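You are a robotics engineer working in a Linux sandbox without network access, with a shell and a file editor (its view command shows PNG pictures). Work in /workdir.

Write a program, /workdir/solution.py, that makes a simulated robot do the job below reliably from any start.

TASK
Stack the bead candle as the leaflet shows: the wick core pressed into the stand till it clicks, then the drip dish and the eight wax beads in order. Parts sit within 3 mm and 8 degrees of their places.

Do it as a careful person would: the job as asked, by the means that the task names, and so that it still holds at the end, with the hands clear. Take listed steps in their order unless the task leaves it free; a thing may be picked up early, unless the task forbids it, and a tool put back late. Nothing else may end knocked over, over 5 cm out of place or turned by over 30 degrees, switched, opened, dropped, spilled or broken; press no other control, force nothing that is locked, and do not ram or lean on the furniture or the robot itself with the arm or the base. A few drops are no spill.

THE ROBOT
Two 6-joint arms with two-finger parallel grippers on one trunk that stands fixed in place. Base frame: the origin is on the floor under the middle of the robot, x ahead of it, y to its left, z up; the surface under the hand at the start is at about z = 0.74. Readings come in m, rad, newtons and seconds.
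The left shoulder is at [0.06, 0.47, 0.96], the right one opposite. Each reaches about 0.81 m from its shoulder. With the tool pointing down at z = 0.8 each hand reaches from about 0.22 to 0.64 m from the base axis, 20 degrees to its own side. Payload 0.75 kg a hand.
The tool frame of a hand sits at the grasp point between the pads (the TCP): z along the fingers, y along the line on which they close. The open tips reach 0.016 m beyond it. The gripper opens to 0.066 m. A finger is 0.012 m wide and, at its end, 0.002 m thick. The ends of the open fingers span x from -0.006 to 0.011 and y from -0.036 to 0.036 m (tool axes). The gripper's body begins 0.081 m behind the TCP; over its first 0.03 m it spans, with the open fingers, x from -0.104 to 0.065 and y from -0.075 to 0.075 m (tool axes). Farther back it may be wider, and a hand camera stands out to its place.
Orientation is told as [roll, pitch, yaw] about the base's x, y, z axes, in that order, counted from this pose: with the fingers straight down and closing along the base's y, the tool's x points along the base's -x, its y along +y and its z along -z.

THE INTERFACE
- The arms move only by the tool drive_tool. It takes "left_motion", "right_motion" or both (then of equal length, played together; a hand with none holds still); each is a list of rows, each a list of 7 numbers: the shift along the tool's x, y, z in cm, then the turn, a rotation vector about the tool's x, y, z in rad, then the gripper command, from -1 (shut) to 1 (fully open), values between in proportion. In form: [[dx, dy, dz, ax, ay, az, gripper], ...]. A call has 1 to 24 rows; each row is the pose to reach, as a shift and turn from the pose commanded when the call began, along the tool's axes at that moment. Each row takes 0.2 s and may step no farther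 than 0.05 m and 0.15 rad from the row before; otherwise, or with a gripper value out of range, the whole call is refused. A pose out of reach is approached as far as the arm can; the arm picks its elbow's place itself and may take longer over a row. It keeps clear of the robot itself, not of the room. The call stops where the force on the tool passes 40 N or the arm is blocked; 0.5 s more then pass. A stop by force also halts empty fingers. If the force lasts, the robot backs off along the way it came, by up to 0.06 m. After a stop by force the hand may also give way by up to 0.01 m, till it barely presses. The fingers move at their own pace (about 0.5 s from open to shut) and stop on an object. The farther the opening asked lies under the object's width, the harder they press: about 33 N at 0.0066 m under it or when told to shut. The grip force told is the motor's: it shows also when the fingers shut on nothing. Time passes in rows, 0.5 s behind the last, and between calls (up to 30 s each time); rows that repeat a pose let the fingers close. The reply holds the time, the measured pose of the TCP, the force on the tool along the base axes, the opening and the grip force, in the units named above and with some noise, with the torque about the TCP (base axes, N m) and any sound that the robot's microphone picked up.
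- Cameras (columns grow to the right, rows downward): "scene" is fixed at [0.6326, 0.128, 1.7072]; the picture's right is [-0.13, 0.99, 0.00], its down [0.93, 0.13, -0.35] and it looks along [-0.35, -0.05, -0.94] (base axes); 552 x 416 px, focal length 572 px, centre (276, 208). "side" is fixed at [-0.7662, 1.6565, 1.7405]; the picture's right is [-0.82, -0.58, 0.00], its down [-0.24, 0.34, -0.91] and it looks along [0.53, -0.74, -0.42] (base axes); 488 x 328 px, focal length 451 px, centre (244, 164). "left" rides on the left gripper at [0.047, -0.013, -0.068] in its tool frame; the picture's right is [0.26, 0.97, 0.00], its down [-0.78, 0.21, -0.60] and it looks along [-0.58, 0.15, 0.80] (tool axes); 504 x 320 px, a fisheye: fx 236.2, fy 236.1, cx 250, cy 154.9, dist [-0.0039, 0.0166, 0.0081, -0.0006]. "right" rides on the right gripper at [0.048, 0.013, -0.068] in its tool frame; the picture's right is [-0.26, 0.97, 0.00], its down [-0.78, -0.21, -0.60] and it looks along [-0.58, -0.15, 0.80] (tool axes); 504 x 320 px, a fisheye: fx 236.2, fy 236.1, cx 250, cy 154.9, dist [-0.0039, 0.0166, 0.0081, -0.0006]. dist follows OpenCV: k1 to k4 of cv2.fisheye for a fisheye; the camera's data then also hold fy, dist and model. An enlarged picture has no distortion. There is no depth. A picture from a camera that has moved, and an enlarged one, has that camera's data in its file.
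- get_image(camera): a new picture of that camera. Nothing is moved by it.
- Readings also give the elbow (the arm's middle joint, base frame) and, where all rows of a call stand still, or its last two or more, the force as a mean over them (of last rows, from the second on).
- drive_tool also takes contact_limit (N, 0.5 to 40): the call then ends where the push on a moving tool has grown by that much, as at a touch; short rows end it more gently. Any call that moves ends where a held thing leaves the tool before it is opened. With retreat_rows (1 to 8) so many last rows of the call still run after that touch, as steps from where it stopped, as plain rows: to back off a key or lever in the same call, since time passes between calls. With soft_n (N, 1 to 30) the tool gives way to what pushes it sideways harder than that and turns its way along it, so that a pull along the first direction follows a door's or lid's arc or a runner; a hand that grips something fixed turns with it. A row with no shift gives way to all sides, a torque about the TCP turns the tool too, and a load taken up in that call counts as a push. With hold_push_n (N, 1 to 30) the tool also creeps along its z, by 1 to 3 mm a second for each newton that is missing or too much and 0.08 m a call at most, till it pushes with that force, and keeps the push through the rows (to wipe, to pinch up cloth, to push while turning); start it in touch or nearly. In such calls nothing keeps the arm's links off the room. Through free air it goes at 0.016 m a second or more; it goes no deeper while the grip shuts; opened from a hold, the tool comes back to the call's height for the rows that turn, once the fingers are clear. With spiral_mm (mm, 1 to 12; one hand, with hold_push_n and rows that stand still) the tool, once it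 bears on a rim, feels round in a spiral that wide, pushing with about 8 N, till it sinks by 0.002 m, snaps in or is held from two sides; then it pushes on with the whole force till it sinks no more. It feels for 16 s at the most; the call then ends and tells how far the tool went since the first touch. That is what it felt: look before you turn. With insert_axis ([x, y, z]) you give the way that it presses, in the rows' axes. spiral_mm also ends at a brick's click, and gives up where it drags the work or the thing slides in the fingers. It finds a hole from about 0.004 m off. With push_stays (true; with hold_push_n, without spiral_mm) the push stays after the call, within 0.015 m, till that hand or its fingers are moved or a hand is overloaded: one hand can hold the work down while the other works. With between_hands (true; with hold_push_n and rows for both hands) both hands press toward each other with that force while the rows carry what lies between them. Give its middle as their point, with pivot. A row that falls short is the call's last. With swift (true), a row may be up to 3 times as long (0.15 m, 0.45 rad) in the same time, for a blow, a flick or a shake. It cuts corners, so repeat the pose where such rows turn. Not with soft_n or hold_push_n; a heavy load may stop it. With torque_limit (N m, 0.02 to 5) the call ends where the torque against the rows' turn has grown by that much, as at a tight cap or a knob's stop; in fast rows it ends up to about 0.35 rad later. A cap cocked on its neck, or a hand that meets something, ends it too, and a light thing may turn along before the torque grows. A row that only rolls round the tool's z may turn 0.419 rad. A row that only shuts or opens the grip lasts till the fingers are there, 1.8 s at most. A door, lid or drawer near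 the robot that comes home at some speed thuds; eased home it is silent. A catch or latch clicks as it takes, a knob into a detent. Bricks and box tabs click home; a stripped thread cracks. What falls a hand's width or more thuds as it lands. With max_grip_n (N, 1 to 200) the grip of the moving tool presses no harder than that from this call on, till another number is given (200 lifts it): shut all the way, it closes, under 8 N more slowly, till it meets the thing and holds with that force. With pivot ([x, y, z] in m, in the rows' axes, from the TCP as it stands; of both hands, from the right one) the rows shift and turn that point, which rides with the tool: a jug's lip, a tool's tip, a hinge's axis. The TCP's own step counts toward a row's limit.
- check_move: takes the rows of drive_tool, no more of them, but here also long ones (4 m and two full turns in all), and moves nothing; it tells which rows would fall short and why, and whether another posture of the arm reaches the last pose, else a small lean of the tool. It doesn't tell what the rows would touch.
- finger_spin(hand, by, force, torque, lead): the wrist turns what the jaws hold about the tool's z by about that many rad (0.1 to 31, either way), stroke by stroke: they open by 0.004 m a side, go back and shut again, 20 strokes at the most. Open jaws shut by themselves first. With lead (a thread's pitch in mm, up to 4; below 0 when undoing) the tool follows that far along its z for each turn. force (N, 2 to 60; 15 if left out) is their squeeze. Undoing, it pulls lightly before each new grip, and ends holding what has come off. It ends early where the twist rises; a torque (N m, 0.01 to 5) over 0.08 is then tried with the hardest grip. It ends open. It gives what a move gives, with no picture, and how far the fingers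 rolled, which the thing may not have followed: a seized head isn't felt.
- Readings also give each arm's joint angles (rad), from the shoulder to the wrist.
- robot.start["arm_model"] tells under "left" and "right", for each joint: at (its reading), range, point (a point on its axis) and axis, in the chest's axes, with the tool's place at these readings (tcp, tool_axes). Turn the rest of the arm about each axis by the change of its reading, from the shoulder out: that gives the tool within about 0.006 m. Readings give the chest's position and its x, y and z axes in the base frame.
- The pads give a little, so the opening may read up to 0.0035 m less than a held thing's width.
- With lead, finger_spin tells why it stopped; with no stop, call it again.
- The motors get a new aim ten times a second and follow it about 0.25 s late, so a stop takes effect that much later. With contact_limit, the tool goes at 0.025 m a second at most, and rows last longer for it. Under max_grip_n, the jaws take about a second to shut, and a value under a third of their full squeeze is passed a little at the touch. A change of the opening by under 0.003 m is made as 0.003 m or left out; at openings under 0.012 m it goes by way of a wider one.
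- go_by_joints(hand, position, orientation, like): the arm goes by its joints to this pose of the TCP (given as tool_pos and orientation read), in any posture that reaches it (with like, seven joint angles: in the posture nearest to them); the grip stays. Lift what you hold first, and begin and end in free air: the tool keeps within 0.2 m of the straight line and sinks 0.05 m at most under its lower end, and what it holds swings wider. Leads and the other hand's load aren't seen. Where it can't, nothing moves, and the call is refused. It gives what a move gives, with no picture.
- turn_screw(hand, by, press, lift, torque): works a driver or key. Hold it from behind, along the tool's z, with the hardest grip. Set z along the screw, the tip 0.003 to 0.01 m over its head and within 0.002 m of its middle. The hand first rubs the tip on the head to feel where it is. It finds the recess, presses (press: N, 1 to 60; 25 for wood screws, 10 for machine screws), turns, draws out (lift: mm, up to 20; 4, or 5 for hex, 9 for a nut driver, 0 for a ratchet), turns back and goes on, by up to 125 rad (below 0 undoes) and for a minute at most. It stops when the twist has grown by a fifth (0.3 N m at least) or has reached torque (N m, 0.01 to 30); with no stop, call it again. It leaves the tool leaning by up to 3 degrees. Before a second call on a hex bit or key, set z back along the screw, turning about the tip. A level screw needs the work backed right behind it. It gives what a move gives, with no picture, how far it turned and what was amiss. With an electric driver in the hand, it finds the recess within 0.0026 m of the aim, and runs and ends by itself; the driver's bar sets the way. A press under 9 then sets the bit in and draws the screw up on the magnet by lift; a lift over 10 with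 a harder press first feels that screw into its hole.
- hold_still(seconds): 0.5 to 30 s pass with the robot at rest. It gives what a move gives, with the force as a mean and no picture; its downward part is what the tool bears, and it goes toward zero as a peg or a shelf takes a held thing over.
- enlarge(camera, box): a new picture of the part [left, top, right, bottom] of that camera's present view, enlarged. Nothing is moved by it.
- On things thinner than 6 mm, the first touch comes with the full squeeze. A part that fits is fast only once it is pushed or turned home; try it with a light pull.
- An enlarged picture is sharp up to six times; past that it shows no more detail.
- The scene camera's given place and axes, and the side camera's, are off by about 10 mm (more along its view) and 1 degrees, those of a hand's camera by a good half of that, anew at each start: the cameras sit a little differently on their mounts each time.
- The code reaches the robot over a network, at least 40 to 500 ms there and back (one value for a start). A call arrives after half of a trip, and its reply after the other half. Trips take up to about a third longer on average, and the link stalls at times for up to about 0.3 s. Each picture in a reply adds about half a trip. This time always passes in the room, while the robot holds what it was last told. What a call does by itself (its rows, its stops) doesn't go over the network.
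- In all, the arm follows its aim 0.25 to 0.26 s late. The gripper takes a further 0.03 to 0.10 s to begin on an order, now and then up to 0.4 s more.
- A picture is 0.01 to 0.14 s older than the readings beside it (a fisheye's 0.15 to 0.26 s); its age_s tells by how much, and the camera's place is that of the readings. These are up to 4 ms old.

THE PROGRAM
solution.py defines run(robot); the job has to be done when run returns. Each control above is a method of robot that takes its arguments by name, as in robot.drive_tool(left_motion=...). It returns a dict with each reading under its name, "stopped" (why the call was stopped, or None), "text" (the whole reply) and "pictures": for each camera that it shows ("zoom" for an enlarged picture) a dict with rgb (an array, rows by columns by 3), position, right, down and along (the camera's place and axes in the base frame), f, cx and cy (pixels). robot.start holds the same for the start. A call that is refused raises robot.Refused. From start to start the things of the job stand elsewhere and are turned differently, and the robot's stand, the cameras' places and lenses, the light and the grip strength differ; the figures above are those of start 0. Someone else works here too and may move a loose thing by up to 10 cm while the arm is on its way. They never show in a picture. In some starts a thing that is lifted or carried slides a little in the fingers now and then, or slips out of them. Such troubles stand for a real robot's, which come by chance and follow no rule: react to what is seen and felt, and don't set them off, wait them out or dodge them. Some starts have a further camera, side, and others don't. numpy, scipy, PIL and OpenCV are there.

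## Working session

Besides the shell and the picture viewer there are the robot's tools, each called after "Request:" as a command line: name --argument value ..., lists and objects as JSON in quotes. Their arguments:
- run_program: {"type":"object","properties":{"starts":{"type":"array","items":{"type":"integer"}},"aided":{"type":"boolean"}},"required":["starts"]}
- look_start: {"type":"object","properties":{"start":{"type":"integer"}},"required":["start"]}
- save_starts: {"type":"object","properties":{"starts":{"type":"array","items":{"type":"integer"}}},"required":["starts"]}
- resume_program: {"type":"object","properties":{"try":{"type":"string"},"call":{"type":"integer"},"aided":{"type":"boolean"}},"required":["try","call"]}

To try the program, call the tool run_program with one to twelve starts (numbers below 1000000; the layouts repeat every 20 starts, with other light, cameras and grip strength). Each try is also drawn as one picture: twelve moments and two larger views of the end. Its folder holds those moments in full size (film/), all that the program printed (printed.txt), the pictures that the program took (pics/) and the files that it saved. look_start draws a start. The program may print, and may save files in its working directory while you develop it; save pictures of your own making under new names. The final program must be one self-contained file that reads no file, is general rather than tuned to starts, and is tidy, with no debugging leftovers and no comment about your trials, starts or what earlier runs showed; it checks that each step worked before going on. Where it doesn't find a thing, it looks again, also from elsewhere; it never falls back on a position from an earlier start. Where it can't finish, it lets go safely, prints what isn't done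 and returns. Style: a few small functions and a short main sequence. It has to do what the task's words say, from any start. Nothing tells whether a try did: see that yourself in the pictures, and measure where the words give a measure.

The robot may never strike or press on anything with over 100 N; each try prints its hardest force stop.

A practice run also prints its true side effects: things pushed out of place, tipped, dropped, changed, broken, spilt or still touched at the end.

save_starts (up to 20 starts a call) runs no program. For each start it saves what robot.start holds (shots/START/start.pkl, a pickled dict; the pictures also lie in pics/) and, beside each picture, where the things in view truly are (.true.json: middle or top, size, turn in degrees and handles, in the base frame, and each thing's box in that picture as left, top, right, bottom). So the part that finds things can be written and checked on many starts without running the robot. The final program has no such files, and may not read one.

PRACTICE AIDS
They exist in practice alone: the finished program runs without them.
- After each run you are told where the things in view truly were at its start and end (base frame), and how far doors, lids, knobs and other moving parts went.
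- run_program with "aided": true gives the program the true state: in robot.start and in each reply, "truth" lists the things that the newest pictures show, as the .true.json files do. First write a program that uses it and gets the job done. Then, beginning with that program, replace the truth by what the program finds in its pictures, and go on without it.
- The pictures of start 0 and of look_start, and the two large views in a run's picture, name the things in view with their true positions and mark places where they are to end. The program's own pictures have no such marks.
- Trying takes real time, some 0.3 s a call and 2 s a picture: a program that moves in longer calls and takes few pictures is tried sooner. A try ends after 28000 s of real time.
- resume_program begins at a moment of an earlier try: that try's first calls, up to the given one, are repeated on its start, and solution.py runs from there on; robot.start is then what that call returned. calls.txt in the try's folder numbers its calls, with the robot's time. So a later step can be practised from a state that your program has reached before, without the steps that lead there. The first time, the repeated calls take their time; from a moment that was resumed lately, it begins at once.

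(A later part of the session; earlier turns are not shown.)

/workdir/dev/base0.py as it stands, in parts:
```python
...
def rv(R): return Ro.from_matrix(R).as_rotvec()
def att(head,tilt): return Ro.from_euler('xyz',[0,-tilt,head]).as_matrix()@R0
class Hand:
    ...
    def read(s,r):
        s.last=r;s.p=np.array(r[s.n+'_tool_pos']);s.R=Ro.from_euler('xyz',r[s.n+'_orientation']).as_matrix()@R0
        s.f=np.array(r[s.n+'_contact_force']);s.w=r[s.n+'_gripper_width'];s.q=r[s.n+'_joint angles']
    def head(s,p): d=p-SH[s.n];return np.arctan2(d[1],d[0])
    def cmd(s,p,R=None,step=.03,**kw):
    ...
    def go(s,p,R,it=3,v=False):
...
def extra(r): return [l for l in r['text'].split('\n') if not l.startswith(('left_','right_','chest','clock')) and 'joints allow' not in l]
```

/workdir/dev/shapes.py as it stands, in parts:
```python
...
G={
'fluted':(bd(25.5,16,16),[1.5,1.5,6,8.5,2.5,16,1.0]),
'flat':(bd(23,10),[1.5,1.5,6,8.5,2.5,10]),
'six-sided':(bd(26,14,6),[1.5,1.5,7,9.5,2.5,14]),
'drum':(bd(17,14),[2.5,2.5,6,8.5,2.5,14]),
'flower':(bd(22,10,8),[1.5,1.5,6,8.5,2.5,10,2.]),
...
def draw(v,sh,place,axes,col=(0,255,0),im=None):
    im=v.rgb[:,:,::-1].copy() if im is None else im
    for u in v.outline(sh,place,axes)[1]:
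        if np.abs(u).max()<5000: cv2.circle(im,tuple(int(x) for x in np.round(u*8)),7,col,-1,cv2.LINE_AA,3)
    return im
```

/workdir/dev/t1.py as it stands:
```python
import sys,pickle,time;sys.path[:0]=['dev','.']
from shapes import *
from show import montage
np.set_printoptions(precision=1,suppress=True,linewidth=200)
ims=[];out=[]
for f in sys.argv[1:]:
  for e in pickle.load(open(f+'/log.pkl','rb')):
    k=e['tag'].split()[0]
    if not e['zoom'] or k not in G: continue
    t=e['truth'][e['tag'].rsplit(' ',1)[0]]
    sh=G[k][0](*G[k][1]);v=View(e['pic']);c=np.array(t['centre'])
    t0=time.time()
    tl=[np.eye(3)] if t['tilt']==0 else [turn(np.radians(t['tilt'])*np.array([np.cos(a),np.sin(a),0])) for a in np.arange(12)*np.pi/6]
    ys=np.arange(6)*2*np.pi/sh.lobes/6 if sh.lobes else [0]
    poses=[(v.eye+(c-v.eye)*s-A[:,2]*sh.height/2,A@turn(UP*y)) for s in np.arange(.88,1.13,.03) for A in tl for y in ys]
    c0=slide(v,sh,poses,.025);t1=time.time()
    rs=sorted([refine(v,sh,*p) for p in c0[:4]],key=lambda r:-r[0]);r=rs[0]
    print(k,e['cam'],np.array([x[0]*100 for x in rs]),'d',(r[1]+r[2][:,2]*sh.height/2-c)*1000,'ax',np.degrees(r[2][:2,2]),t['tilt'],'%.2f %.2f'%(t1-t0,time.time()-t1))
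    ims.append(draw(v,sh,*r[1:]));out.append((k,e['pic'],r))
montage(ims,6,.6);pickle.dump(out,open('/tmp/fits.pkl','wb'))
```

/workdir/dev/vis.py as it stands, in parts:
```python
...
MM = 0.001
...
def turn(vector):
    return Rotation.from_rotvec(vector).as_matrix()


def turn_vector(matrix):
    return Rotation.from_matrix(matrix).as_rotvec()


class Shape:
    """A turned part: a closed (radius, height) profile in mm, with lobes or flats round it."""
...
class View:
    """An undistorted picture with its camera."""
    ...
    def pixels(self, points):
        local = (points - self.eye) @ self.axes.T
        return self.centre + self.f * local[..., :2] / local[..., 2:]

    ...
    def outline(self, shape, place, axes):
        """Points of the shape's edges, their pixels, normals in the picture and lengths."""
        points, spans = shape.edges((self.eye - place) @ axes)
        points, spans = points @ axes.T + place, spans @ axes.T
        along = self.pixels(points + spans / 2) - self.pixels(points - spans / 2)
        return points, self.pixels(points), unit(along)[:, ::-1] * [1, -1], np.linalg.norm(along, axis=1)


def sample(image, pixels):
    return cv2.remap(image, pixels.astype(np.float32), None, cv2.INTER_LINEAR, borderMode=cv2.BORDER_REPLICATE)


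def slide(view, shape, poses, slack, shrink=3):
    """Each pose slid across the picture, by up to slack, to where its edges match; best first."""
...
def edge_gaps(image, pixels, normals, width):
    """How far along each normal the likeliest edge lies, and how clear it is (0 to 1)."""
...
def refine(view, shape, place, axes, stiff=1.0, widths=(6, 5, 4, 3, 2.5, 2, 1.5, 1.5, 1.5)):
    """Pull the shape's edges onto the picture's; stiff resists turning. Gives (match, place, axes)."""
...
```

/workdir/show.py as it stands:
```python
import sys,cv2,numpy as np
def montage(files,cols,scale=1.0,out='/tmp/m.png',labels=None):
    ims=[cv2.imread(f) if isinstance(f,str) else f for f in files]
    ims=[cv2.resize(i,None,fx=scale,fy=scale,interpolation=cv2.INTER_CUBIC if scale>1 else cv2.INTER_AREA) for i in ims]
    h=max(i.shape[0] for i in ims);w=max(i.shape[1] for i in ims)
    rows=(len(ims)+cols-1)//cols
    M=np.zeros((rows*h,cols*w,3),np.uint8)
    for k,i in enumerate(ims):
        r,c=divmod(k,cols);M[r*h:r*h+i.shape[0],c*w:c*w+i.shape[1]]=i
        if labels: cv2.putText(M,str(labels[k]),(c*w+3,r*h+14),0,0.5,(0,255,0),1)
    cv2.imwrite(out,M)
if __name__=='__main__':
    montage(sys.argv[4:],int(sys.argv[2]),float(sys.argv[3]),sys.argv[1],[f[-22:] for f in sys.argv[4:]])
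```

```bash
cd /workdir; python3 - <<'E'
import pickle
for s in (38,19):
    prev=None
    for e in pickle.load(open(f'runs/005_start{s}/log.pkl','rb')):
        c=e['truth']['iron candle stand']['centre']
        if c!=prev: print(s,e['tag'],e['cam'],e['p'],c)
        prev=c
E
sed -i "s/if not e\['zoom'\] or k not in G: continue/if not e['zoom'] or k not in G: continue\n    SC=[1] if e['cam']=='scene' else np.arange(.88,1.13,.03)/; s/for s in np.arange(.88,1.13,.03) for A/for s in SC for A/; s/poses,.025)/poses,.04)/" dev/t1.py
python3 dev/t1.py runs/004_start3 runs/004_start13 runs/005_start* | tail -n +20 | cut -c1-100; python3 show.py /tmp/m2.png 3 1 $(ls runs/005_start38/pics/*zoom.png | sed -n '11,12p;14,15p;17p;20p')
```

```text
38 all scene [0.2475 0.6139 1.0138] [0.445, 0.085, 0.757]
38 iron candle stand 50 left [0.429  0.0996 0.8017] [0.492, 0.07, 0.757]
19 all scene [0.2475 0.6158 1.0115] [0.429, 0.028, 0.757]
19 iron candle stand 50 left [0.4152 0.0413 0.8032] [0.48, 0.046, 0.757]
iron scene [76.3] d [-4.2  9.  -1.7] ax [ 1.2 -1.3] 0 0.01 0.04
drip scene [63.3] d [ 0.3 10.2 -0.7] ax [4.5 1.5] 0 0.01 0.03
fluted scene [58.  58.  58.  57.9] d [ -7.1  12.6 -12.5] ax [-0.5 -1. ] 0 0.02 0.11
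flat scene [58.] d [-8.7  7.2  5.7] ax [-0.4 -0.8] 0 0.01 0.03
round scene [60.5] d [ -0.1   8.9 -13.9] ax [-1.4 -4.6] 0 0.01 0.02
six-sided scene [62.9 62.9 62.9 62.9] d [-6.9  7.6  1. ] ax [-0.1 -1.1] 0 0.02 0.11
drum scene [56.] d [ -1.5  11.  -12.4] ax [-0.9 -2. ] 0 0.01 0.03
flower scene [45.2 44.7 44.6 44.6] d [-4.2  7.5  6.7] ax [  8.2 -12.3] 23 0.19 0.09
cone scene [52.8] d [ -3.    9.  -11.1] ax [-0.  -0.5] 0 0.00 0.02
small scene [61.] d [ -9.2  11.3 -13.2] ax [-0.5 -1.7] 0 0.00 0.02
iron left [53.8 40.1 39.2 35.8] d [-6.1  5.1  6.5] ax [-3.7 -1.5] 0 0.04 0.11
iron left [38.9 36.2 34.7 32.2] d [-9.   0.3  6.7] ax [ 0.1 -0.9] 0 0.03 0.10
drip right [50.4 43.2 42.2 32.3] d [-6.9  1.2 -2.3] ax [-0.6  1.4] 0 0.04 0.08
drip right [49.4 48.8 40.5 40.4] d [-6.6  3.1 -0.9] ax [-0.3  1.3] 0 0.05 0.08
fluted left [46.2 46.  34.9 34.7] d [-7.6  4.4  0.4] ax [-3.1 -2.5] 0 0.22 0.09
fluted left [43.4 42.8 31.1 28.9] d [-11.4   1.3  -0.1] ax [-3.5 -1.5] 0 0.25 0.09
flat left [50.4 50.2 39.3 38.1] d [-11.    3.7   3.3] ax [-3.2 -3. ] 0 0.04 0.08
flat left [47.1 46.5 23.  21.3] d [-13.4  -1.3   2. ] ax [-3.1 -2.5] 0 0.04 0.08
six-sided left [61.1 61.1 61.  39.6] d [-8.4  6.4  2.2] ax [-2.6 -2.1] 0 0.21 0.08
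six-sided left [65.8 65.8 65.8 27.8] d [-11.6   3.8   1.3] ax [-2.2 -1.5] 0 0.23 0.08
flower left [43.8 43.6 30.4 30. ] d [-9.   6.1  3.2] ax [ -3.7 -23.3] 23 2.56 0.11
flower left [29.2 29.  27.5 25. ] d [-13.9   3.5   1.4] ax [ -6.8 -22.7] 23 3.21 0.09
cone right [36.7 36.7 36.6 32.5] d [-7.2 -0.1 -3. ] ax [1.2 4.3] 0 0.04 0.09
cone right [34.2 32.6 31.7 30.4] d [-6.6  1.6 -2.6] ax [ 1.3 -2.3] 0 0.04 0.08
small left [55.1 55.1 54.9 54.6] d [-7.6  5.9  1.6] ax [-3.  -1.7] 0 0.04 0.10
small left [53.4 53.1 52.6 52.4] d [-12.9   2.7   0.9] ax [-2.6 -1.3] 0 0.04 0.09
iron scene [80.9] d [  2.9   4.7 -15. ] ax [ 0.6 -0.2] 0 0.01 0.04
drip scene [63.2] d [ 6.1 10.2  9.2] ax [3.7 6.1] 0 0.01 0.03
fluted scene [61.2 61.2 61.1 58.8] d [  2.3   5.7 -26.3] ax [ 0.8 -1.2] 0 0.02 0.11
flat scene [63.2] d [ 3.9  2.2 -0.6] ax [ 4.6 -8.5] 0 0.00 0.02
round scene [52.7 52.6 52.6 52.6] d [  1.6   1.9 -32.9] ax [  1.7 -17.1] 13 0.03 0.07
six-sided scene [53.2 51.8 51.8 51.7] d [ 3.5  3.8 -4.5] ax [ 5.8 -4.2] 0 0.02 0.10
drum scene [62.7] d [  2.4   5.3 -19.6] ax [-1.4 -1.6] 0 0.00 0.02
flower scene [41.7 41.3 40.  39.8] d [ 6.9  3.  20.4] ax [ 7.6 -1.7] 0 0.02 0.10
cone scene [61.3] d [  2.2   4.9 -21.8] ax [1.5 1.1] 0 0.00 0.02
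small scene [55.4 55.3 48.2 32.4] d [  1.9   6.2 -24.5] ax [ 2.5 42.3] 48 0.03 0.09
iron left [53.3 53.  48.6 35.1] d [-2.8  9.6  7.6] ax [-1.2 -2.1] 0 0.05 0.13
iron left [52.5 46.1 41.2 25.8] d [-4.3  8.1  7.7] ax [-1.9 -1. ] 0 0.04 0.11
drip right [45.1 41.1 35.3 33.9] d [-6.6  4.4 -4.4] ax [-2.3 -1.1] 0 0.04 0.08
drip right [43.9 40.  38.7 35.7] d [-11.7   5.4  -4.2] ax [-2.3 -0.4] 0 0.05 0.10
fluted left [46.9 46.6 46.3 44.2] d [-5.2  7.1  2. ] ax [ 0.4 -2.9] 0 0.29 0.12
fluted left [47.6 47.6 44.3 43.6] d [-5.8  4.8  2.5] ax [ 0.6 -2.4] 0 0.30 0.10
flat left [51.  50.7 40.  37.1] d [-8.7  4.7  3.9] ax [-0.6 -2.2] 0 0.04 0.10
flat left [46.4 46.4 35.9 33.8] d [-8.5  0.4  3.9] ax [-0.5 -1.3] 0 0.05 0.10
six-sided left [62.8 62.8 62.7 62.7] d [-6.   8.4  3.3] ax [-0.2 -2.4] 0 0.29 0.12
six-sided left [65.2 65.2 65.2 37.6] d [-7.2  3.6  3.5] ax [ 0.2 -1.6] 0 0.32 0.13
flower left [43.2 43.2 43.2 43.2] d [-5.1  9.7  3.7] ax [-2.  -1.4] 0 0.29 0.13
flower left [40.5 40.4 40.3 30.8] d [-6.3  7.3  3.8] ax [-1.4 -1.3] 0 0.30 0.14
cone right [37.3 36.6 35.2 31.6] d [-8.   1.  -2.5] ax [-1.1  2.7] 0 0.05 0.12
cone right [34.7 33.5 33.4 25.6] d [-12.6   1.8  -3.6] ax [-0.   0.3] 0 0.05 0.11
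small left [55.9 55.8 55.8 55.6] d [-8.6  1.1  3.1] ax [ 6.4 40.7] 48 0.44 0.11
small left [57.5 57.4 57.4 56.8] d [-7.9 -1.6  3.2] ax [ 6.7 41.1] 48 0.51 0.11
iron scene [71.] d [-5.6  9.1  2.1] ax [ 1.6 -1.4] 0 0.01 0.04
drip scene [58.8] d [-5.4 10.   1.8] ax [11.5  4.6] 0 0.01 0.03
fluted scene [58.2 58.1 58.1 58. ] d [-6.2 11.  -7.7] ax [ 0.4 -0.5] 0 0.02 0.11
flat scene [51.8 48.5 45.3 45.1] d [-1.7  6.2  9.2] ax [-10.7 -20.2] 22 0.04 0.12
round scene [60.4 60.2 60.  26. ] d [-8.2  9.  -8.9] ax [-38.5   1.1] 41 0.04 0.08
six-sided scene [59.1 59.  59.  53.4] d [-3.3  6.6  5.8] ax [ 0.5 -0.4] 0 0.02 0.12
drum scene [57.6 57.5 36.4 26.9] d [-6.4  9.6 -2.6] ax [-0.2 37.1] 40 0.04 0.12
flower scene [50.9 50.9 50.8 50.8] d [-2.9  3.3 12.2] ax [ 0.9 -1.4] 0 0.03 0.11
cone scene [54.9] d [-6.3  9.3 -3.7] ax [ 0.7 -0.4] 0 0.01 0.03
small scene [53.8 53.  40.2 36.6] d [-6.6 10.5 -5.2] ax [ -0.4 -40.1] 43 0.04 0.10
iron left [48.5 43.9 36.7 35.2] d [2.5 6.  5.4] ax [ 0.4 -1.8] 0 0.05 0.15
iron left [42.8 42.6 40.3 33.2] d [1.3 4.1 4.7] ax [-2.9 -0.2] 0 0.04 0.15
fluted left [46.4 46.2 46.1 46.1] d [ 1.7  3.9 -1.2] ax [ 0.2 -1.4] 0 0.31 0.14
fluted left [43.  42.4 42.2 41.8] d [2.2 1.5 0.3] ax [-0.2 -2.1] 0 0.34 0.13
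flat left [47.6 47.4 46.6 34.2] d [1.6 6.4 0.7] ax [-10.4 -19.7] 22 0.56 0.12
flat left [46.7 46.6 46.4 35.3] d [1.6 4.1 1.4] ax [-10.2 -19.7] 22 0.60 0.10
round right [53.5 45.5 33.1 27.3] d [ 0.5 -8.8 -2.5] ax [-40.5   3.5] 41 0.50 0.10
round right [48.7 48.4 37.5 29.2] d [ 1.3 -8.2 -2.9] ax [-38.6  -0.2] 41 0.52 0.10
six-sided left [60.9 60.9 60.9 36.8] d [-0.4  2.8  0.7] ax [ 1.1 -1.1] 0 0.32 0.13
six-sided left [63.3 63.3 63.3 63.3] d [-0.1 -0.3  1.9] ax [ 1.4 -0.8] 0 0.33 0.13
drum right [59.6 59.1 58.4 58. ] d [ 2.3 -8.7 -3.4] ax [-0.3 37.4] 40 0.47 0.09
drum right [62.9 62.7 62.7 47.8] d [ 1.9 -8.3 -2.9] ax [-0.3 37.5] 40 0.54 0.09
flower left [43.  42.8 42.5 42.5] d [-1.6  2.5  2.3] ax [ 0.  -1.1] 0 0.25 0.11
flower left [40.4 40.4 40.3 40.3] d [-0.2  0.6  2.4] ax [ 0.2 -1. ] 0 0.29 0.11
cone right [34.5 33.9 33.4 30.9] d [ 0.1 -8.3 -2.6] ax [1.8 3.1] 0 0.04 0.10
cone right [33.1 32.1 32.1 31.3] d [-0.1 -8.2 -2.2] ax [ 2.9 -1. ] 0 0.05 0.09
small left [59.6 59.5 59.4 59.3] d [ 1.3  5.1 -0.9] ax [  0.5 -40.6] 43 0.43 0.10
small left [62.6 62.5 62.4 62.2] d [1.3 2.7 0.6] ax [  0.4 -40.5] 43 0.49 0.09
```

View /tmp/m2.png

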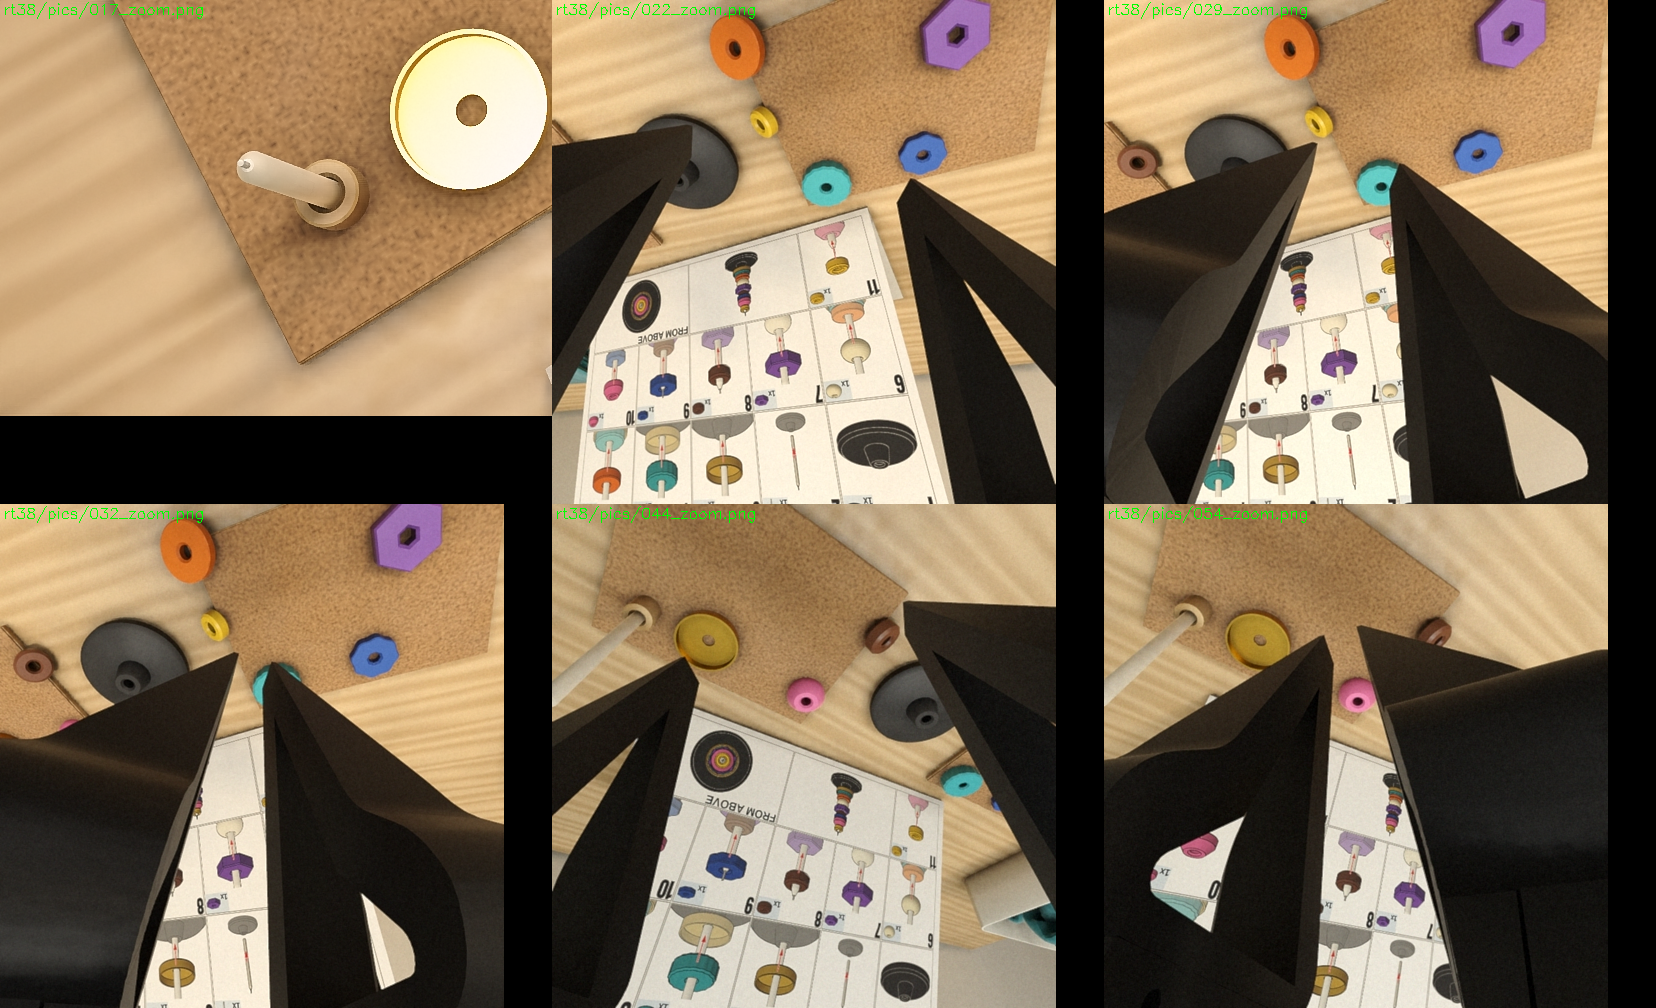

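```bash
cd /workdir; cat > dev/cal.py <<'E'
import sys,pickle,time;sys.path[:0]=['dev','.']
from shapes import *
np.set_printoptions(precision=2,suppress=True,linewidth=200)
F=pickle.load(open('/tmp/fits.pkl','rb'))
G['cone']=(lambda a,b,c,d,m,bore,mouth,cz,H:Shape([(bore,cz),(mouth,0),(a,0),(20,b),(20,c),((20+d)/2+m,(c+H)/2),(d,H),(mouth,H),(bore,H-cz)]),[18,2,6,12,.5,6,8.5,2.5,18])
for k in sys.argv[1:]:
    D=[(View(p),r) for kk,p,r in F if kk==k and p['position'][2]<1.3][:6]
    f,x=G[k];x=np.array(x,float)
    def sc(x,upd=False):
        sh=f(*x);rs=[refine(v,sh,*r[1:],widths=(3,2,1.5,1.2)) for v,r in D]
        if upd: D[:]=[(v,r) for (v,_),r in zip(D,rs)]
        return np.mean([r[0] for r in rs])
    b=b0=sc(x,True)
    for st in (1.5,.7,.3,.15) if k in('iron','cone') else (.6,.3,.15):
        for i in range(len(x)):
            for s in (st,-st):
                ok=False
                while True:
                    y=x.copy();y[i]+=s
                    if y[i]<=0:break
                    c=sc(y)
                    if c>b+1e-3:x=y;b=sc(x,True);ok=True
                    else:break
                if ok:break
    print(k,len(D),x,'%.3f -> %.3f'%(b0,b),flush=True)
E
export OMP_NUM_THREADS=1 OPENBLAS_NUM_THREADS=1; (python3 dev/cal.py iron cone drip round fluted & python3 dev/cal.py flat six-sided drum flower small; wait)
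cat > dev/calf.py <<'E'
import sys,pickle,time;sys.path[:0]=['dev','.']
from shapes import *
from show import montage
np.set_printoptions(precision=2,suppress=True,linewidth=200)
class Fingers:
    def __init__(s,w,a,t,A,T,y0,y1):
        s.c=[np.array([(sx*x,side*(w*500+y),z) for x,ys,z in ((a,(y0,t),16),(A,(y1,T),-24)) for y in ys for sx in (-1,1)])*MM for side in (-1,1)]
    def edges(s,eye):
        P=[];S=[]
        for c in s.c:
            d=c-eye;h=cv2.convexHull(np.float32(d[:,:2]/d[:,2:]),returnPoints=False).ravel()
            for i,j in zip(h,np.roll(h,1)):
                if min(i,j)<4:
                    l=np.linspace(c[i],c[j],31);P.append((l[1:]+l[:-1])/2);S.append(np.diff(l,axis=0))
        return np.vstack(P),np.vstack(S)
D=[]
for s in (19,31,38):
    for e in pickle.load(open(f'runs/005_start{s}/log.pkl','rb')):
        if e['tag']=='fingers' and e['w']>.02: D.append([View(e['pic']),e,None])
x=np.array([6,2,21,17.6,0,0.])
for d in D:
    v,e,_=d;F=Fingers(e['w'],*x)
    c=slide(v,F,[(e['p']+v.axes[2]*k*MM,e['R']) for k in range(-15,16,3)],.015)
    d[2]=max([refine(v,F,*p,stiff=1e4,widths=(16,12,8,6,5,4,3,2,2,1.5)) for p in c[:3]],key=lambda r:r[0])
def sc(x,upd=False):
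    rs=[refine(v,Fingers(e['w'],*x),r[1],r[2],stiff=1,widths=(3,2,1.5)) for v,e,r in D[::2]+D[1::8]]
    if upd:
        for d,r in zip(D[::2]+D[1::8],rs):d[2]=r
    return np.mean([r[0] for r in rs])
b=sc(x,True);b=sc(x,True)
for st in (1,.5,.25):
  for i in range(5):
    for s in (st,-st):
        ok=False
        while True:
            y=x.copy();y[i]+=s;y[5]=y[4];c=sc(y)
            if c>b+1e-3:x=y;sc(x,True);b=sc(x,True);ok=True
            else:break
        if ok:break
  print(x,b)
ims=[]
for v,e,r in D:
    F=Fingers(e['w'],*x);r=refine(v,F,*r[1:])
    print(e['cam'],e['w'],'%.2f'%r[0],(r[1]-e['p'])@e['R']*1000,np.degrees(turn_vector(e['R'].T@r[2])));ims.append(draw(v,F,*r[1:]))
montage(ims[:8],4,.8)
E
python3 dev/calf.py
```

```text
flat 6 [ 1.05  1.05  4.95  9.85  2.5  10.  ] 0.440 -> 0.655
six-sided 6 [ 1.5   1.5   6.1   8.6   2.05 14.  ] 0.616 -> 0.730
iron 6 [ 7.9 17.  12.  11.6  0.2  7.7  3.  33.1] 0.463 -> 0.662
drum 4 [ 2.5   2.5   5.4   7.45  2.05 14.15] 0.542 -> 0.658
cone 6 [19.5   5.    7.5  12.6   0.9   9.    7.45  5.15 18.  ] 0.296 -> 0.587
flower 6 [ 0.3   0.6   5.55  7.6   2.05 10.    1.7 ] 0.359 -> 0.576
drip 6 [27.3  2.9  6.3  5.4 11. ] 0.443 -> 0.533
small 6 [ 2.    2.    5.4   7.6   1.9  12.15] 0.517 -> 0.671
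round 4 [ 9.75  5.4   7.9   1.3  20.5 ] 0.495 -> 0.726
fluted 6 [ 1.95  2.1   5.55  7.6   1.9  16.15  0.85] 0.438 -> 0.701
[ 9.   1.  21.  17.6  0.   0. ] 0.3936744852578762
[ 9.   1.  21.  17.1  0.   0. ] 0.396335617112329
[ 9.   1.  21.  17.1  0.   0. ] 0.396335617112329
left 0.066 0.39 [ 7.29 -0.09  3.87] [-6.22  2.66 -2.91]
left 0.045 0.30 [ 15.69   3.55 -20.35] [-0.71  2.94  2.65]
left 0.025 0.51 [10.03  6.61 -3.77] [0.55 4.65 1.19]
left 0.066 0.35 [8.2  0.22 2.23] [-5.2   1.51 -2.06]
right 0.066 0.33 [-5.23 -6.17  9.16] [-2.26 -3.35 -3.63]
right 0.045 0.57 [ 3.2   0.32 -8.2 ] [-4.89  4.55 -8.21]
right 0.025 0.26 [-4.39  4.09 16.66] [ 3.35 -1.03  3.65]
right 0.066 0.48 [  6.82   7.35 -19.18] [ 0.51 -6.07 -0.08]
left 0.0661 0.33 [-4.06 -6.6  16.89] [-7.    3.22 -4.83]
left 0.0451 0.40 [ 1.34 -1.96 -2.29] [-7.08  2.99 -5.45]
left 0.0249 0.45 [  5.22   0.89 -11.32] [-2.3   3.18  1.48]
left 0.0658 0.28 [-5.65 -6.27 12.79] [-3.72 -3.4  -3.29]
right 0.0661 0.39 [-2.49 13.44 28.52] [4.83 1.51 1.41]
right 0.0451 0.28 [ 5.86  5.68 -0.27] [ 3.43 -3.25  0.12]
right 0.0249 0.36 [ 14.87   0.89 -28.59] [-5.4  -0.58 -3.32]
right 0.0658 0.39 [-1.64 12.97 26.45] [5.11 1.71 1.5 ]
left 0.066 0.48 [ -3.37  -3.26 -10.25] [-1.36  4.37 -2.51]
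left 0.0451 0.38 [  6.95  -1.9  -19.14] [-0.01 -6.31 -0.52]
left 0.0251 0.41 [-18.56  10.95  25.25] [ 1.87 -4.49 -3.48]
left 0.066 0.41 [  2.04  -1.4  -22.79] [-3.44 -4.85 -1.38]
right 0.066 0.47 [  9.63  -0.57 -18.78] [ 2.45 -6.66  0.45]
right 0.0451 0.46 [ 1.78  4.42 -0.1 ] [8.45 3.84 8.48]
right 0.0251 0.48 [ 12.06  -2.67 -23.18] [-5.77  1.08 -3.14]
right 0.066 0.46 [  9.07  -0.02 -19.62] [ 2.75 -6.61  1.83]
```

```bash
cd /workdir; cat > /tmp/a.py <<'E'
import sys,pickle,time;sys.path[:0]=['dev','.']
from shapes import *
from show import montage
np.set_printoptions(precision=2,suppress=True,linewidth=200)
E=[e for e in pickle.load(open(f'runs/005_start38/log.pkl','rb')) if e['tag']=='fingers']
ims=[]
for e in E[:2]:
    v=View(e['pic'])
    for side in (-1,1):
        X,Z=np.meshgrid(np.arange(-45,45,.2),np.arange(-60,30,.2))
        P=np.dstack([X,0*X+side*e['w']*500,Z])*MM@e['R'].T+e['p']
        im=sample(v.rgb,v.pixels(P))[:,:,::-1];im=np.uint8(255*(im/255.)**.5).copy()
        for k in range(0,450,50):
            cv2.line(im,(k+25,0),(k+25,450),(0,200,0),1);cv2.line(im,(0,k),(450,k),(0,200,0),1)
        ims.append(im)
F=pickle.load(open('/tmp/fits.pkl','rb'))
for k in('cone','iron'):
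  for kk,p,r in [f for f in F if f[0]==k and f[1]['position'][2]<1.3][2:5:2 if k=='cone' else 1][:2]:
    ims.append(cv2.resize(np.uint8(255*(p['rgb'][:,:,::-1]/255.)**(.5 if k=='iron' else 1)),(450,450)))
montage(ims,4,1)
E
python3 /tmp/a.py
```

```text
(no output)
```

View /tmp/m.png

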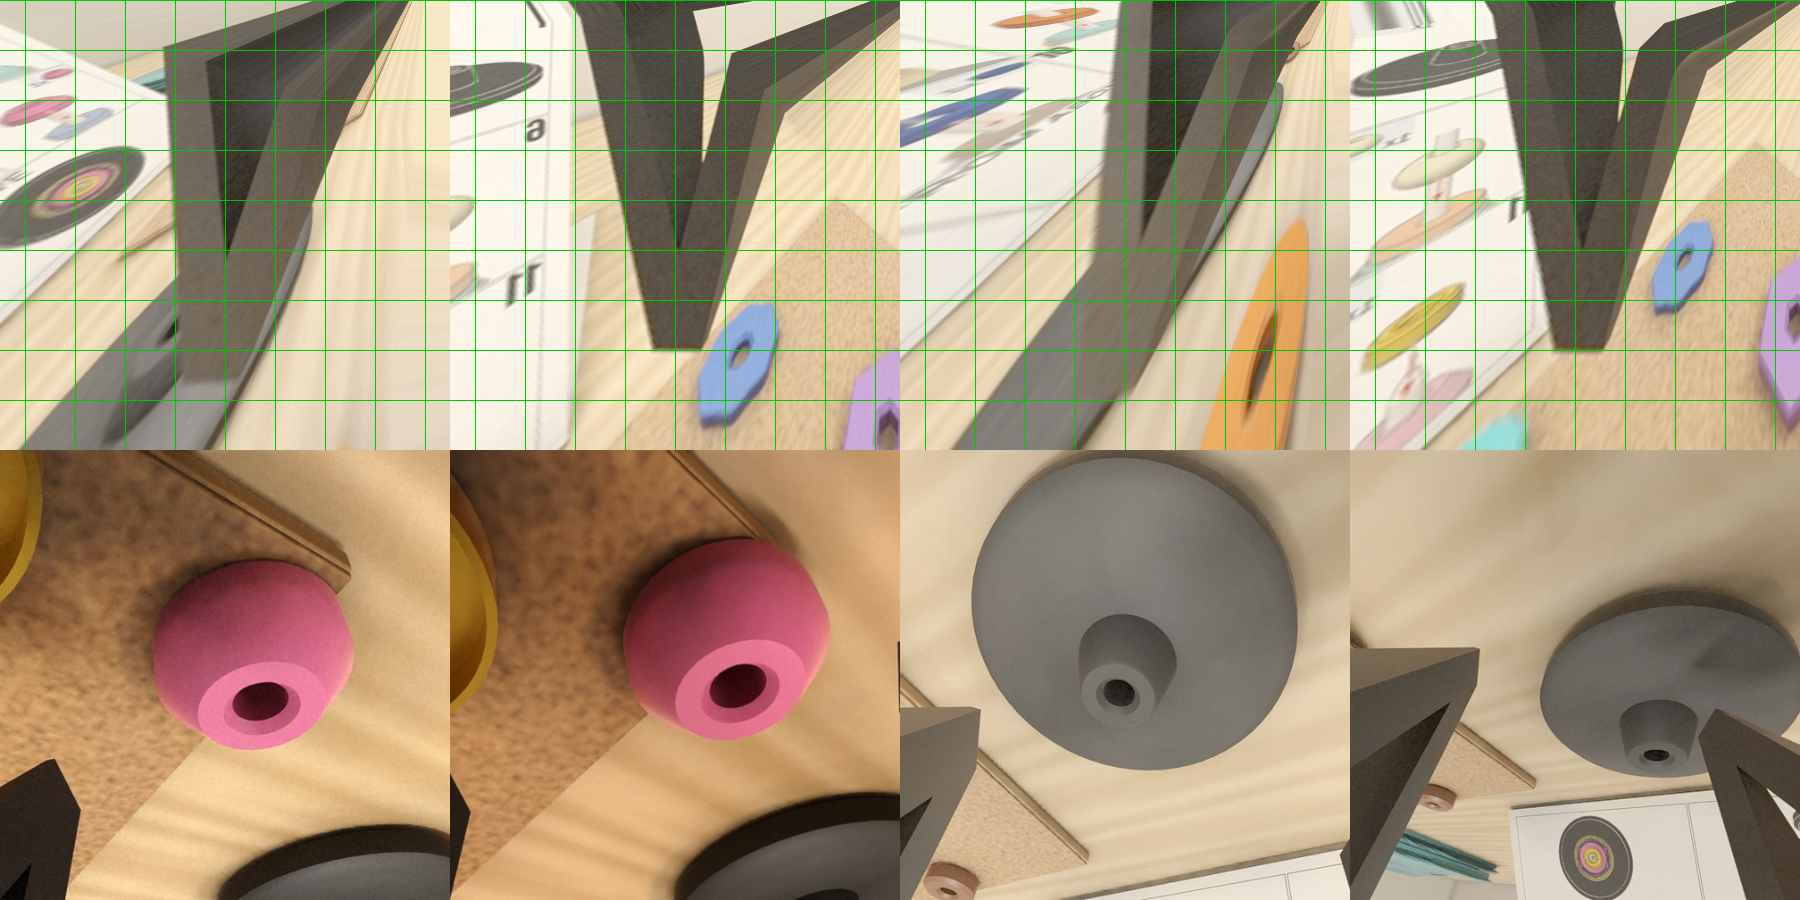

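```bash
cd /workdir; export OMP_NUM_THREADS=1 OPENBLAS_NUM_THREADS=1; sed -i 's/x=np.array(\[6,2,21,17.6,0,0.\])/x=np.array([5,1.5,14.3,14,0,0.])/; s/for st in (1,.5,.25)/for st in (1,.5,.25,.25,.12)/' dev/calf.py
python3 - <<'E'
s=open('dev/cal.py').read()
a=s.index("G['cone']");b=s.index("for k in sys")
s=s[:a]+'''G['cone']=(lambda a,b,c,d,m,mz,H:Shape([(5.5,2),(7.5,0),(a,0),(20,b),(20,c),(m,mz),(d,H),(7.5,H),(5.5,H-2)]),[18.5,1.5,7,12.5,17,13,18])
G['flat']=(G['flat'][0],[1.5,1.5,5.5,7.5,2,10])
G['flower']=(G['flower'][0],[1.5,1.5,5.5,7.5,2,10,1.7])
G['round']=(lambda r0,a,b,c,d,H,R:Shape([(5.5,2),(7.5,0),(r0,0),(a,H/8),(b,H/4),(c,3*H/8),(R,H/2),(c,5*H/8),(b,3*H/4),(a,7*H/8),(d,H*15/16),(r0,H),(7.5,H),(5.5,H-2)]),[10,16.5,18.7,19.7,14.5,21,20])
G['iron']=(lambda a,b,c,d,e,f,g,k:Shape([(0,0),(55,0),(55,a),(k,c-.5),(b,c),(d,34),(e,34),(f,34-g),(f,12),(0,12)]),[7.5,16.5,12,12,7.5,5.2,2.5,25])
G['drip']=(lambda a,b,bore,c,d,e:Shape([(bore,e),(7.5,0),(c,0),(29,11),(a,11),(d,b),(bore,b)]),[27.3,3,5.5,29,27.3,1.5])
'''+s[b:]
s=s.replace("(1.5,.7,.3,.15) if k in('iron','cone') else (.6,.3,.15)","(1,.5,.25,.25,.12)")
open('dev/cal.py','w').write(s)
E
(python3 dev/cal.py iron cone drip & (python3 dev/calf.py;python3 dev/cal.py flat flower round); wait)
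```

```text
iron 6 [ 8.25 16.75 12.   12.    4.5   4.2   2.5  25.  ] 0.550 -> 0.635
[ 6.   2.5 14.3 14.   0.   0. ] 0.6690638765234403
[ 6.   2.  13.8 13.   0.   0. ] 0.6810521461803929
[ 5.5   1.25 13.3  13.    0.25  0.25] 0.7086296846712291
[ 5.25  1.25 13.3  13.25  0.25  0.25] 0.7148574829713447
[ 5.25  1.25 13.3  13.25  0.25  0.25] 0.7148574829713447
left 0.066 0.77 [14.41  5.37 -3.86] [-2.78 -0.84 -1.19]
left 0.045 0.70 [14.73  5.09 -5.03] [-3.37 -1.57 -1.71]
left 0.025 0.71 [15.17  6.66 -3.31] [-0.37 -1.96  1.29]
left 0.066 0.76 [14.73  5.04 -3.53] [-2.64 -0.77 -1.23]
right 0.066 0.80 [4.61 6.97 0.65] [ 0.67 -1.42  0.29]
right 0.045 0.67 [ 5.54  7.21 -1.54] [ 0.59 -1.93  0.37]
right 0.025 0.56 [ 10.3    8.44 -13.29] [-1.03 -2.52 -0.32]
right 0.066 0.80 [4.88 7.25 0.81] [ 0.61 -1.38  0.3 ]
left 0.0661 0.77 [ 7.38  2.63 -6.44] [-1.89 -1.75 -1.03]
left 0.0451 0.76 [ 8.23  2.33 -8.18] [-2.11 -2.52 -1.32]
left 0.0249 0.74 [  9.77   2.71 -11.94] [-0.42 -3.29  1.27]
left 0.0658 0.77 [ 7.42  2.43 -6.59] [-2.03 -1.64 -0.97]
right 0.0661 0.82 [10.3   2.67 -2.14] [ 1.16 -1.48  0.61]
right 0.0451 0.74 [11.08  2.63 -3.98] [ 1.73 -2.07  0.9 ]
right 0.0249 0.61 [ 5.99 -1.27  9.44] [-0.85 -1.93  0.35]
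right 0.0658 0.82 [10.55  2.56 -2.38] [ 1.15 -1.4   0.58]
left 0.066 0.78 [-0.58  0.07 -2.97] [-2.31 -2.87 -0.97]
left 0.0451 0.68 [ 0.65 -0.34 -5.12] [-2.4  -3.61 -1.12]
left 0.0251 0.59 [  5.54  -1.92 -15.58] [-1.28 -4.17 -0.85]
left 0.066 0.78 [-0.25 -0.1  -2.7 ] [-2.38 -2.85 -0.89]
right 0.066 0.80 [ 7.41 -1.28  0.52] [ 2.39 -2.    0.96]
right 0.0451 0.63 [ 8.21 -1.1  -2.38] [ 1.67 -2.65  0.9 ]
right 0.0251 0.67 [ 8.41 -1.95 -2.75] [ 0.42 -3.13 -1.04]
right 0.066 0.80 [ 7.21 -1.46  0.22] [ 2.34 -1.94  0.98]
cone 6 [19.25  1.    7.25 12.5  17.   12.88 18.  ] 0.579 -> 0.640
flat 6 [2.5  0.13 5.5  7.5  1.   8.38] 0.551 -> 0.725
drip 6 [27.3   2.63  5.5  28.5  27.55  2.75] 0.526 -> 0.598
flower 6 [ 1.    1.    5.38  7.5   2.   10.12  1.7 ] 0.471 -> 0.628
round 4 [11.5  16.   18.45 19.58 14.25 21.75 20.  ] 0.646 -> 0.703
```

```bash
cd /workdir; export OMP_NUM_THREADS=1 OPENBLAS_NUM_THREADS=1; cat > dev/calf2.py <<'E'
import sys,pickle,time;sys.path[:0]=['dev','.']
from shapes import *
from show import montage
from scipy.optimize import least_squares
np.set_printoptions(precision=2,suppress=True,linewidth=200)
def corners(w,x):
    a,t,A,T,y0,y1,lean=x
    return [np.array([(sx*xx+l,side*(w*500+y),z) for xx,ys,z,l in ((a,(y0,t),16,0),(A,(y1,T),-24,lean)) for y in ys for sx in (-1,1)])*MM for side in (-1,1)]
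class Fingers:
    def __init__(s,w,x): s.c=corners(w,x)
    def edges(s,eye):
        P=[];S=[];W=[]
        for n,c in enumerate(s.c):
            d=c-eye;h=cv2.convexHull(np.float32(d[:,:2]/d[:,2:]),returnPoints=False).ravel()
            for i,j in zip(h,np.roll(h,1)):
                if min(i,j)<4:
                    l=np.linspace(c[i],c[j],31);P.append((l[1:]+l[:-1])/2);S.append(np.diff(l,axis=0))
                    l=np.linspace(np.eye(16)[8*n+i],np.eye(16)[8*n+j],31);W.append((l[1:]+l[:-1])/2)
        s.W=np.vstack(W)
        return np.vstack(P),np.vstack(S)
D=[];poses=[]
x=np.array([5.25,1.25,13.3,13.25,.25,.25,1])
for s in (19,31,38):
  for cam in('left','right'):
    E=[e for e in pickle.load(open(f'runs/005_start{s}/log.pkl','rb')) if e['tag']=='fingers' and e['cam']==cam][:4]
    e=E[0];v=View(e['pic']);F=Fingers(e['w'],x)
    c=slide(v,F,[(e['p']+v.axes[2]*k*MM,e['R']) for k in range(-15,16,3)],.02)
    r=max([refine(v,F,*p,stiff=1e4,widths=(16,12,8,6,5,4,3,2,2,1.5)) for p in c[:3]],key=lambda r:r[0])
    for e2 in E:D.append((View(e2['pic']),e2,len(poses)))
    poses.append(np.r_[(r[1]-e['p'])@e['R']*1000,np.degrees(turn_vector(e['R'].T@r[2]))])
X=np.r_[x,np.ravel(poses)]
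def pose(X,e,i):
    q=X[7+6*i:13+6*i];return e['p']+e['R']@q[:3]*MM,e['R']@turn(np.radians(q[3:]))
for width in (8,6,4,3,2,1.5,1.5):
    C=[]
    for v,e,i in D:
        F=Fingers(e['w'],X[:7]);_,px,n,l=v.outline(F,*pose(X,e,i))
        g,c=edge_gaps(cv2.GaussianBlur(v.tones,(0,0),1.2),px,n,width);l=l*((px>4)&(px<499)).all(1)
        C.append((F.W,px+g[:,None]*n,n,np.sqrt(c*l),(c@l)/l.sum()))
    def f(X):
        o=[]
        for (v,e,i),(W,t,n,w,_) in zip(D,C):
            p,R=pose(X,e,i);o.append(((v.pixels(W@np.vstack(corners(e['w'],X[:7]))@R.T+p)-t)*n).sum(1)*w)
        o.append(X[7:].reshape(-1,6)[:,3:].ravel()*3)
        return np.concatenate(o)
    X=least_squares(f,X,diff_step=None).x;print(X[:7],np.mean([c[-1] for c in C]))
print(X[7:].reshape(-1,6),np.array([c[-1] for c in C]))
ims=[]
for v,e,i in D[::4]:
    for st in (1,1e5,1e9):
        r=refine(v,Fingers(e['w'],X[:7]),pose(X,e,i)[0],e['R'],stiff=st);print('%.2f'%r[0],(r[1]-e['p'])@e['R']*1000,np.degrees(turn_vector(e['R'].T@r[2])),end=' | ')
    print()
F=pickle.load(open('/tmp/fits.pkl','rb'))
for kk,p,r in [f for f in F if f[0]=='flat'][1:3]+[f for f in F if f[0]=='drip'][1:3]:
    u=View(p).pixels(r[1]).astype(int);ims.append(cv2.resize(cv2.getRectSubPix(p['rgb'],(300,300),(float(u[0]),float(u[1])))[:,:,::-1],None,fx=1.4,fy=1.4))
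montage(ims,4,1)
E
python3 dev/calf2.py
```

```text
[ 4.81  1.96 15.25 16.74 -0.    2.54 -1.59] 0.7216892099020082
[ 4.9   2.12 15.98 18.46  0.08  3.68 -2.35] 0.7801937642773641
[ 4.93  2.06 16.13 19.53  0.07  4.02 -3.07] 0.8050142741081117
[ 4.94  2.09 16.18 19.6   0.08  4.1  -3.32] 0.8059597918151433
[ 4.94  2.1  16.18 19.66  0.08  4.12 -3.33] 0.789668497456787
[ 4.94  2.1  16.18 19.71  0.07  4.11 -3.33] 0.7657301001535478
[ 4.94  2.1  16.17 19.72  0.07  4.11 -3.33] 0.765687647118504
[[14.56  6.29 -4.19 -0.28  0.   -0.76]
 [ 4.22  6.68  0.6  -0.14  0.56  0.03]
 [ 7.35  3.54 -7.69  0.31  0.11 -0.05]
 [10.35  1.91 -2.66 -0.31 -0.31  0.09]
 [-0.88  0.74 -3.38 -0.83 -0.52 -0.25]
 [ 7.26 -2.31 -0.64  0.16 -0.3   0.01]] [0.73 0.7  0.73 0.75 0.78 0.79 0.73 0.81 0.78 0.75 0.84 0.71 0.84 0.82 0.84 0.81 0.74 0.77 0.78 0.78 0.71 0.72 0.71 0.76]
0.80 [14.69  6.57 -5.31] [ 0.2   0.13 -0.15] | 0.79 [14.64  6.62 -5.32] [ 0.04  0.02 -0.08] | 0.77 [14.62  6.67 -5.38] [ 0.  0. -0.] | 
0.81 [4.3  6.4  0.17] [-0.51  0.64 -0.26] | 0.78 [4.17 6.54 0.28] [-0.01  0.03 -0.02] | 0.77 [4.16 6.55 0.29] [-0.  0. -0.] | 
0.80 [ 7.39  3.77 -7.63] [0.59 0.02 0.11] | 0.77 [ 7.32  3.7  -7.53] [ 0.06  0.   -0.06] | 0.75 [ 7.32  3.74 -7.56] [ 0.  0. -0.] | 
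0.85 [10.3   1.91 -2.89] [-0.49 -0.22 -0.02] | 0.82 [10.3   1.95 -2.85] [-0.05 -0.01  0.07] | 0.80 [10.3   1.9  -2.87] [-0. -0.  0.] | 
0.80 [-0.85  0.97 -3.84] [-0.41 -0.35  0.06] | 0.77 [-0.77  0.93 -3.92] [-0.06 -0.01  0.07] | 0.75 [-0.77  0.87 -3.94] [-0. -0.  0.] | 
0.80 [ 7.38 -2.19 -0.3 ] [ 0.33 -0.42  0.11] | 0.78 [ 7.47 -2.25 -0.39] [ 0.02 -0.02 -0.02] | 0.78 [ 7.48 -2.23 -0.38] [ 0. -0. -0.] | 
```

View /tmp/m.png

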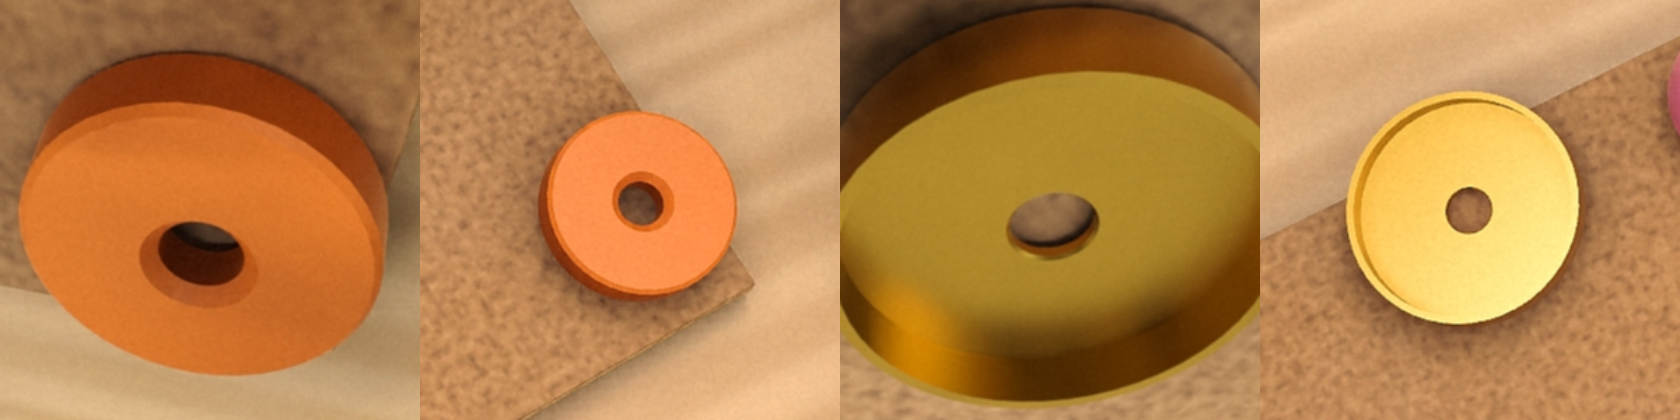

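```bash
cd /workdir; cat > dev/e4.py <<'E'
def run(robot):
    L=Hand(robot,'left');Rh=Hand(robot,'right')
    p=np.array([.25,-.62,1.02]);Rh.go(p,att(Rh.head(p),.2),0)
    def off(H,t=''):print(t,H.last['clock'],(H.p-H.cp)*1000,np.degrees(rv(H.R@H.cR.T)),H.f)
    def watch(H,ts=(.5,1,2,4,8)):
        off(H,'>')
        for t in ts:H.read(robot.hold_still(seconds=t));off(H)
    p=np.array([.42,.09,.95]);R=att(L.head(p),.44)
    L.cmd(p,R);watch(L)
    L.cmd(p-[0,0,.1],R);watch(L)
    L.cmd(p,R);watch(L)
    print('steps down')
    for i in range(8):L.cmd(L.cp-[0,0,.01],step=.003);off(L)
    print('side 1mm')
    for i in range(6):L.cmd(L.cp+[.001,.001,0]);off(L)
    print('out 1mm')
    for i in range(6):L.cmd(L.cp+[.001,-.001,0]);off(L)
    print('touch')
    p=np.array([.3,.09,.78]);L.cmd(p+[0,0,.07]);L.cmd(p);off(L)
    r=L.cmd(p-[0,0,.05],step=.003,contact_limit=4);print(r['text']);off(L)
    L.cmd(L.cp);off(L)
    L.cmd(L.cp+[0,0,.05]);watch(L,(8,))
    for x in (.5,.53,.56,.59):
        d=L.R.T@(np.array([x,0,.93])-L.p)*100
        print(x,extra(robot.check_move(left_motion=[[*d,0,0,0,1]])))
E
cat dev/base0.py dev/e4.py > solution.py
```

```text
(no output)
```

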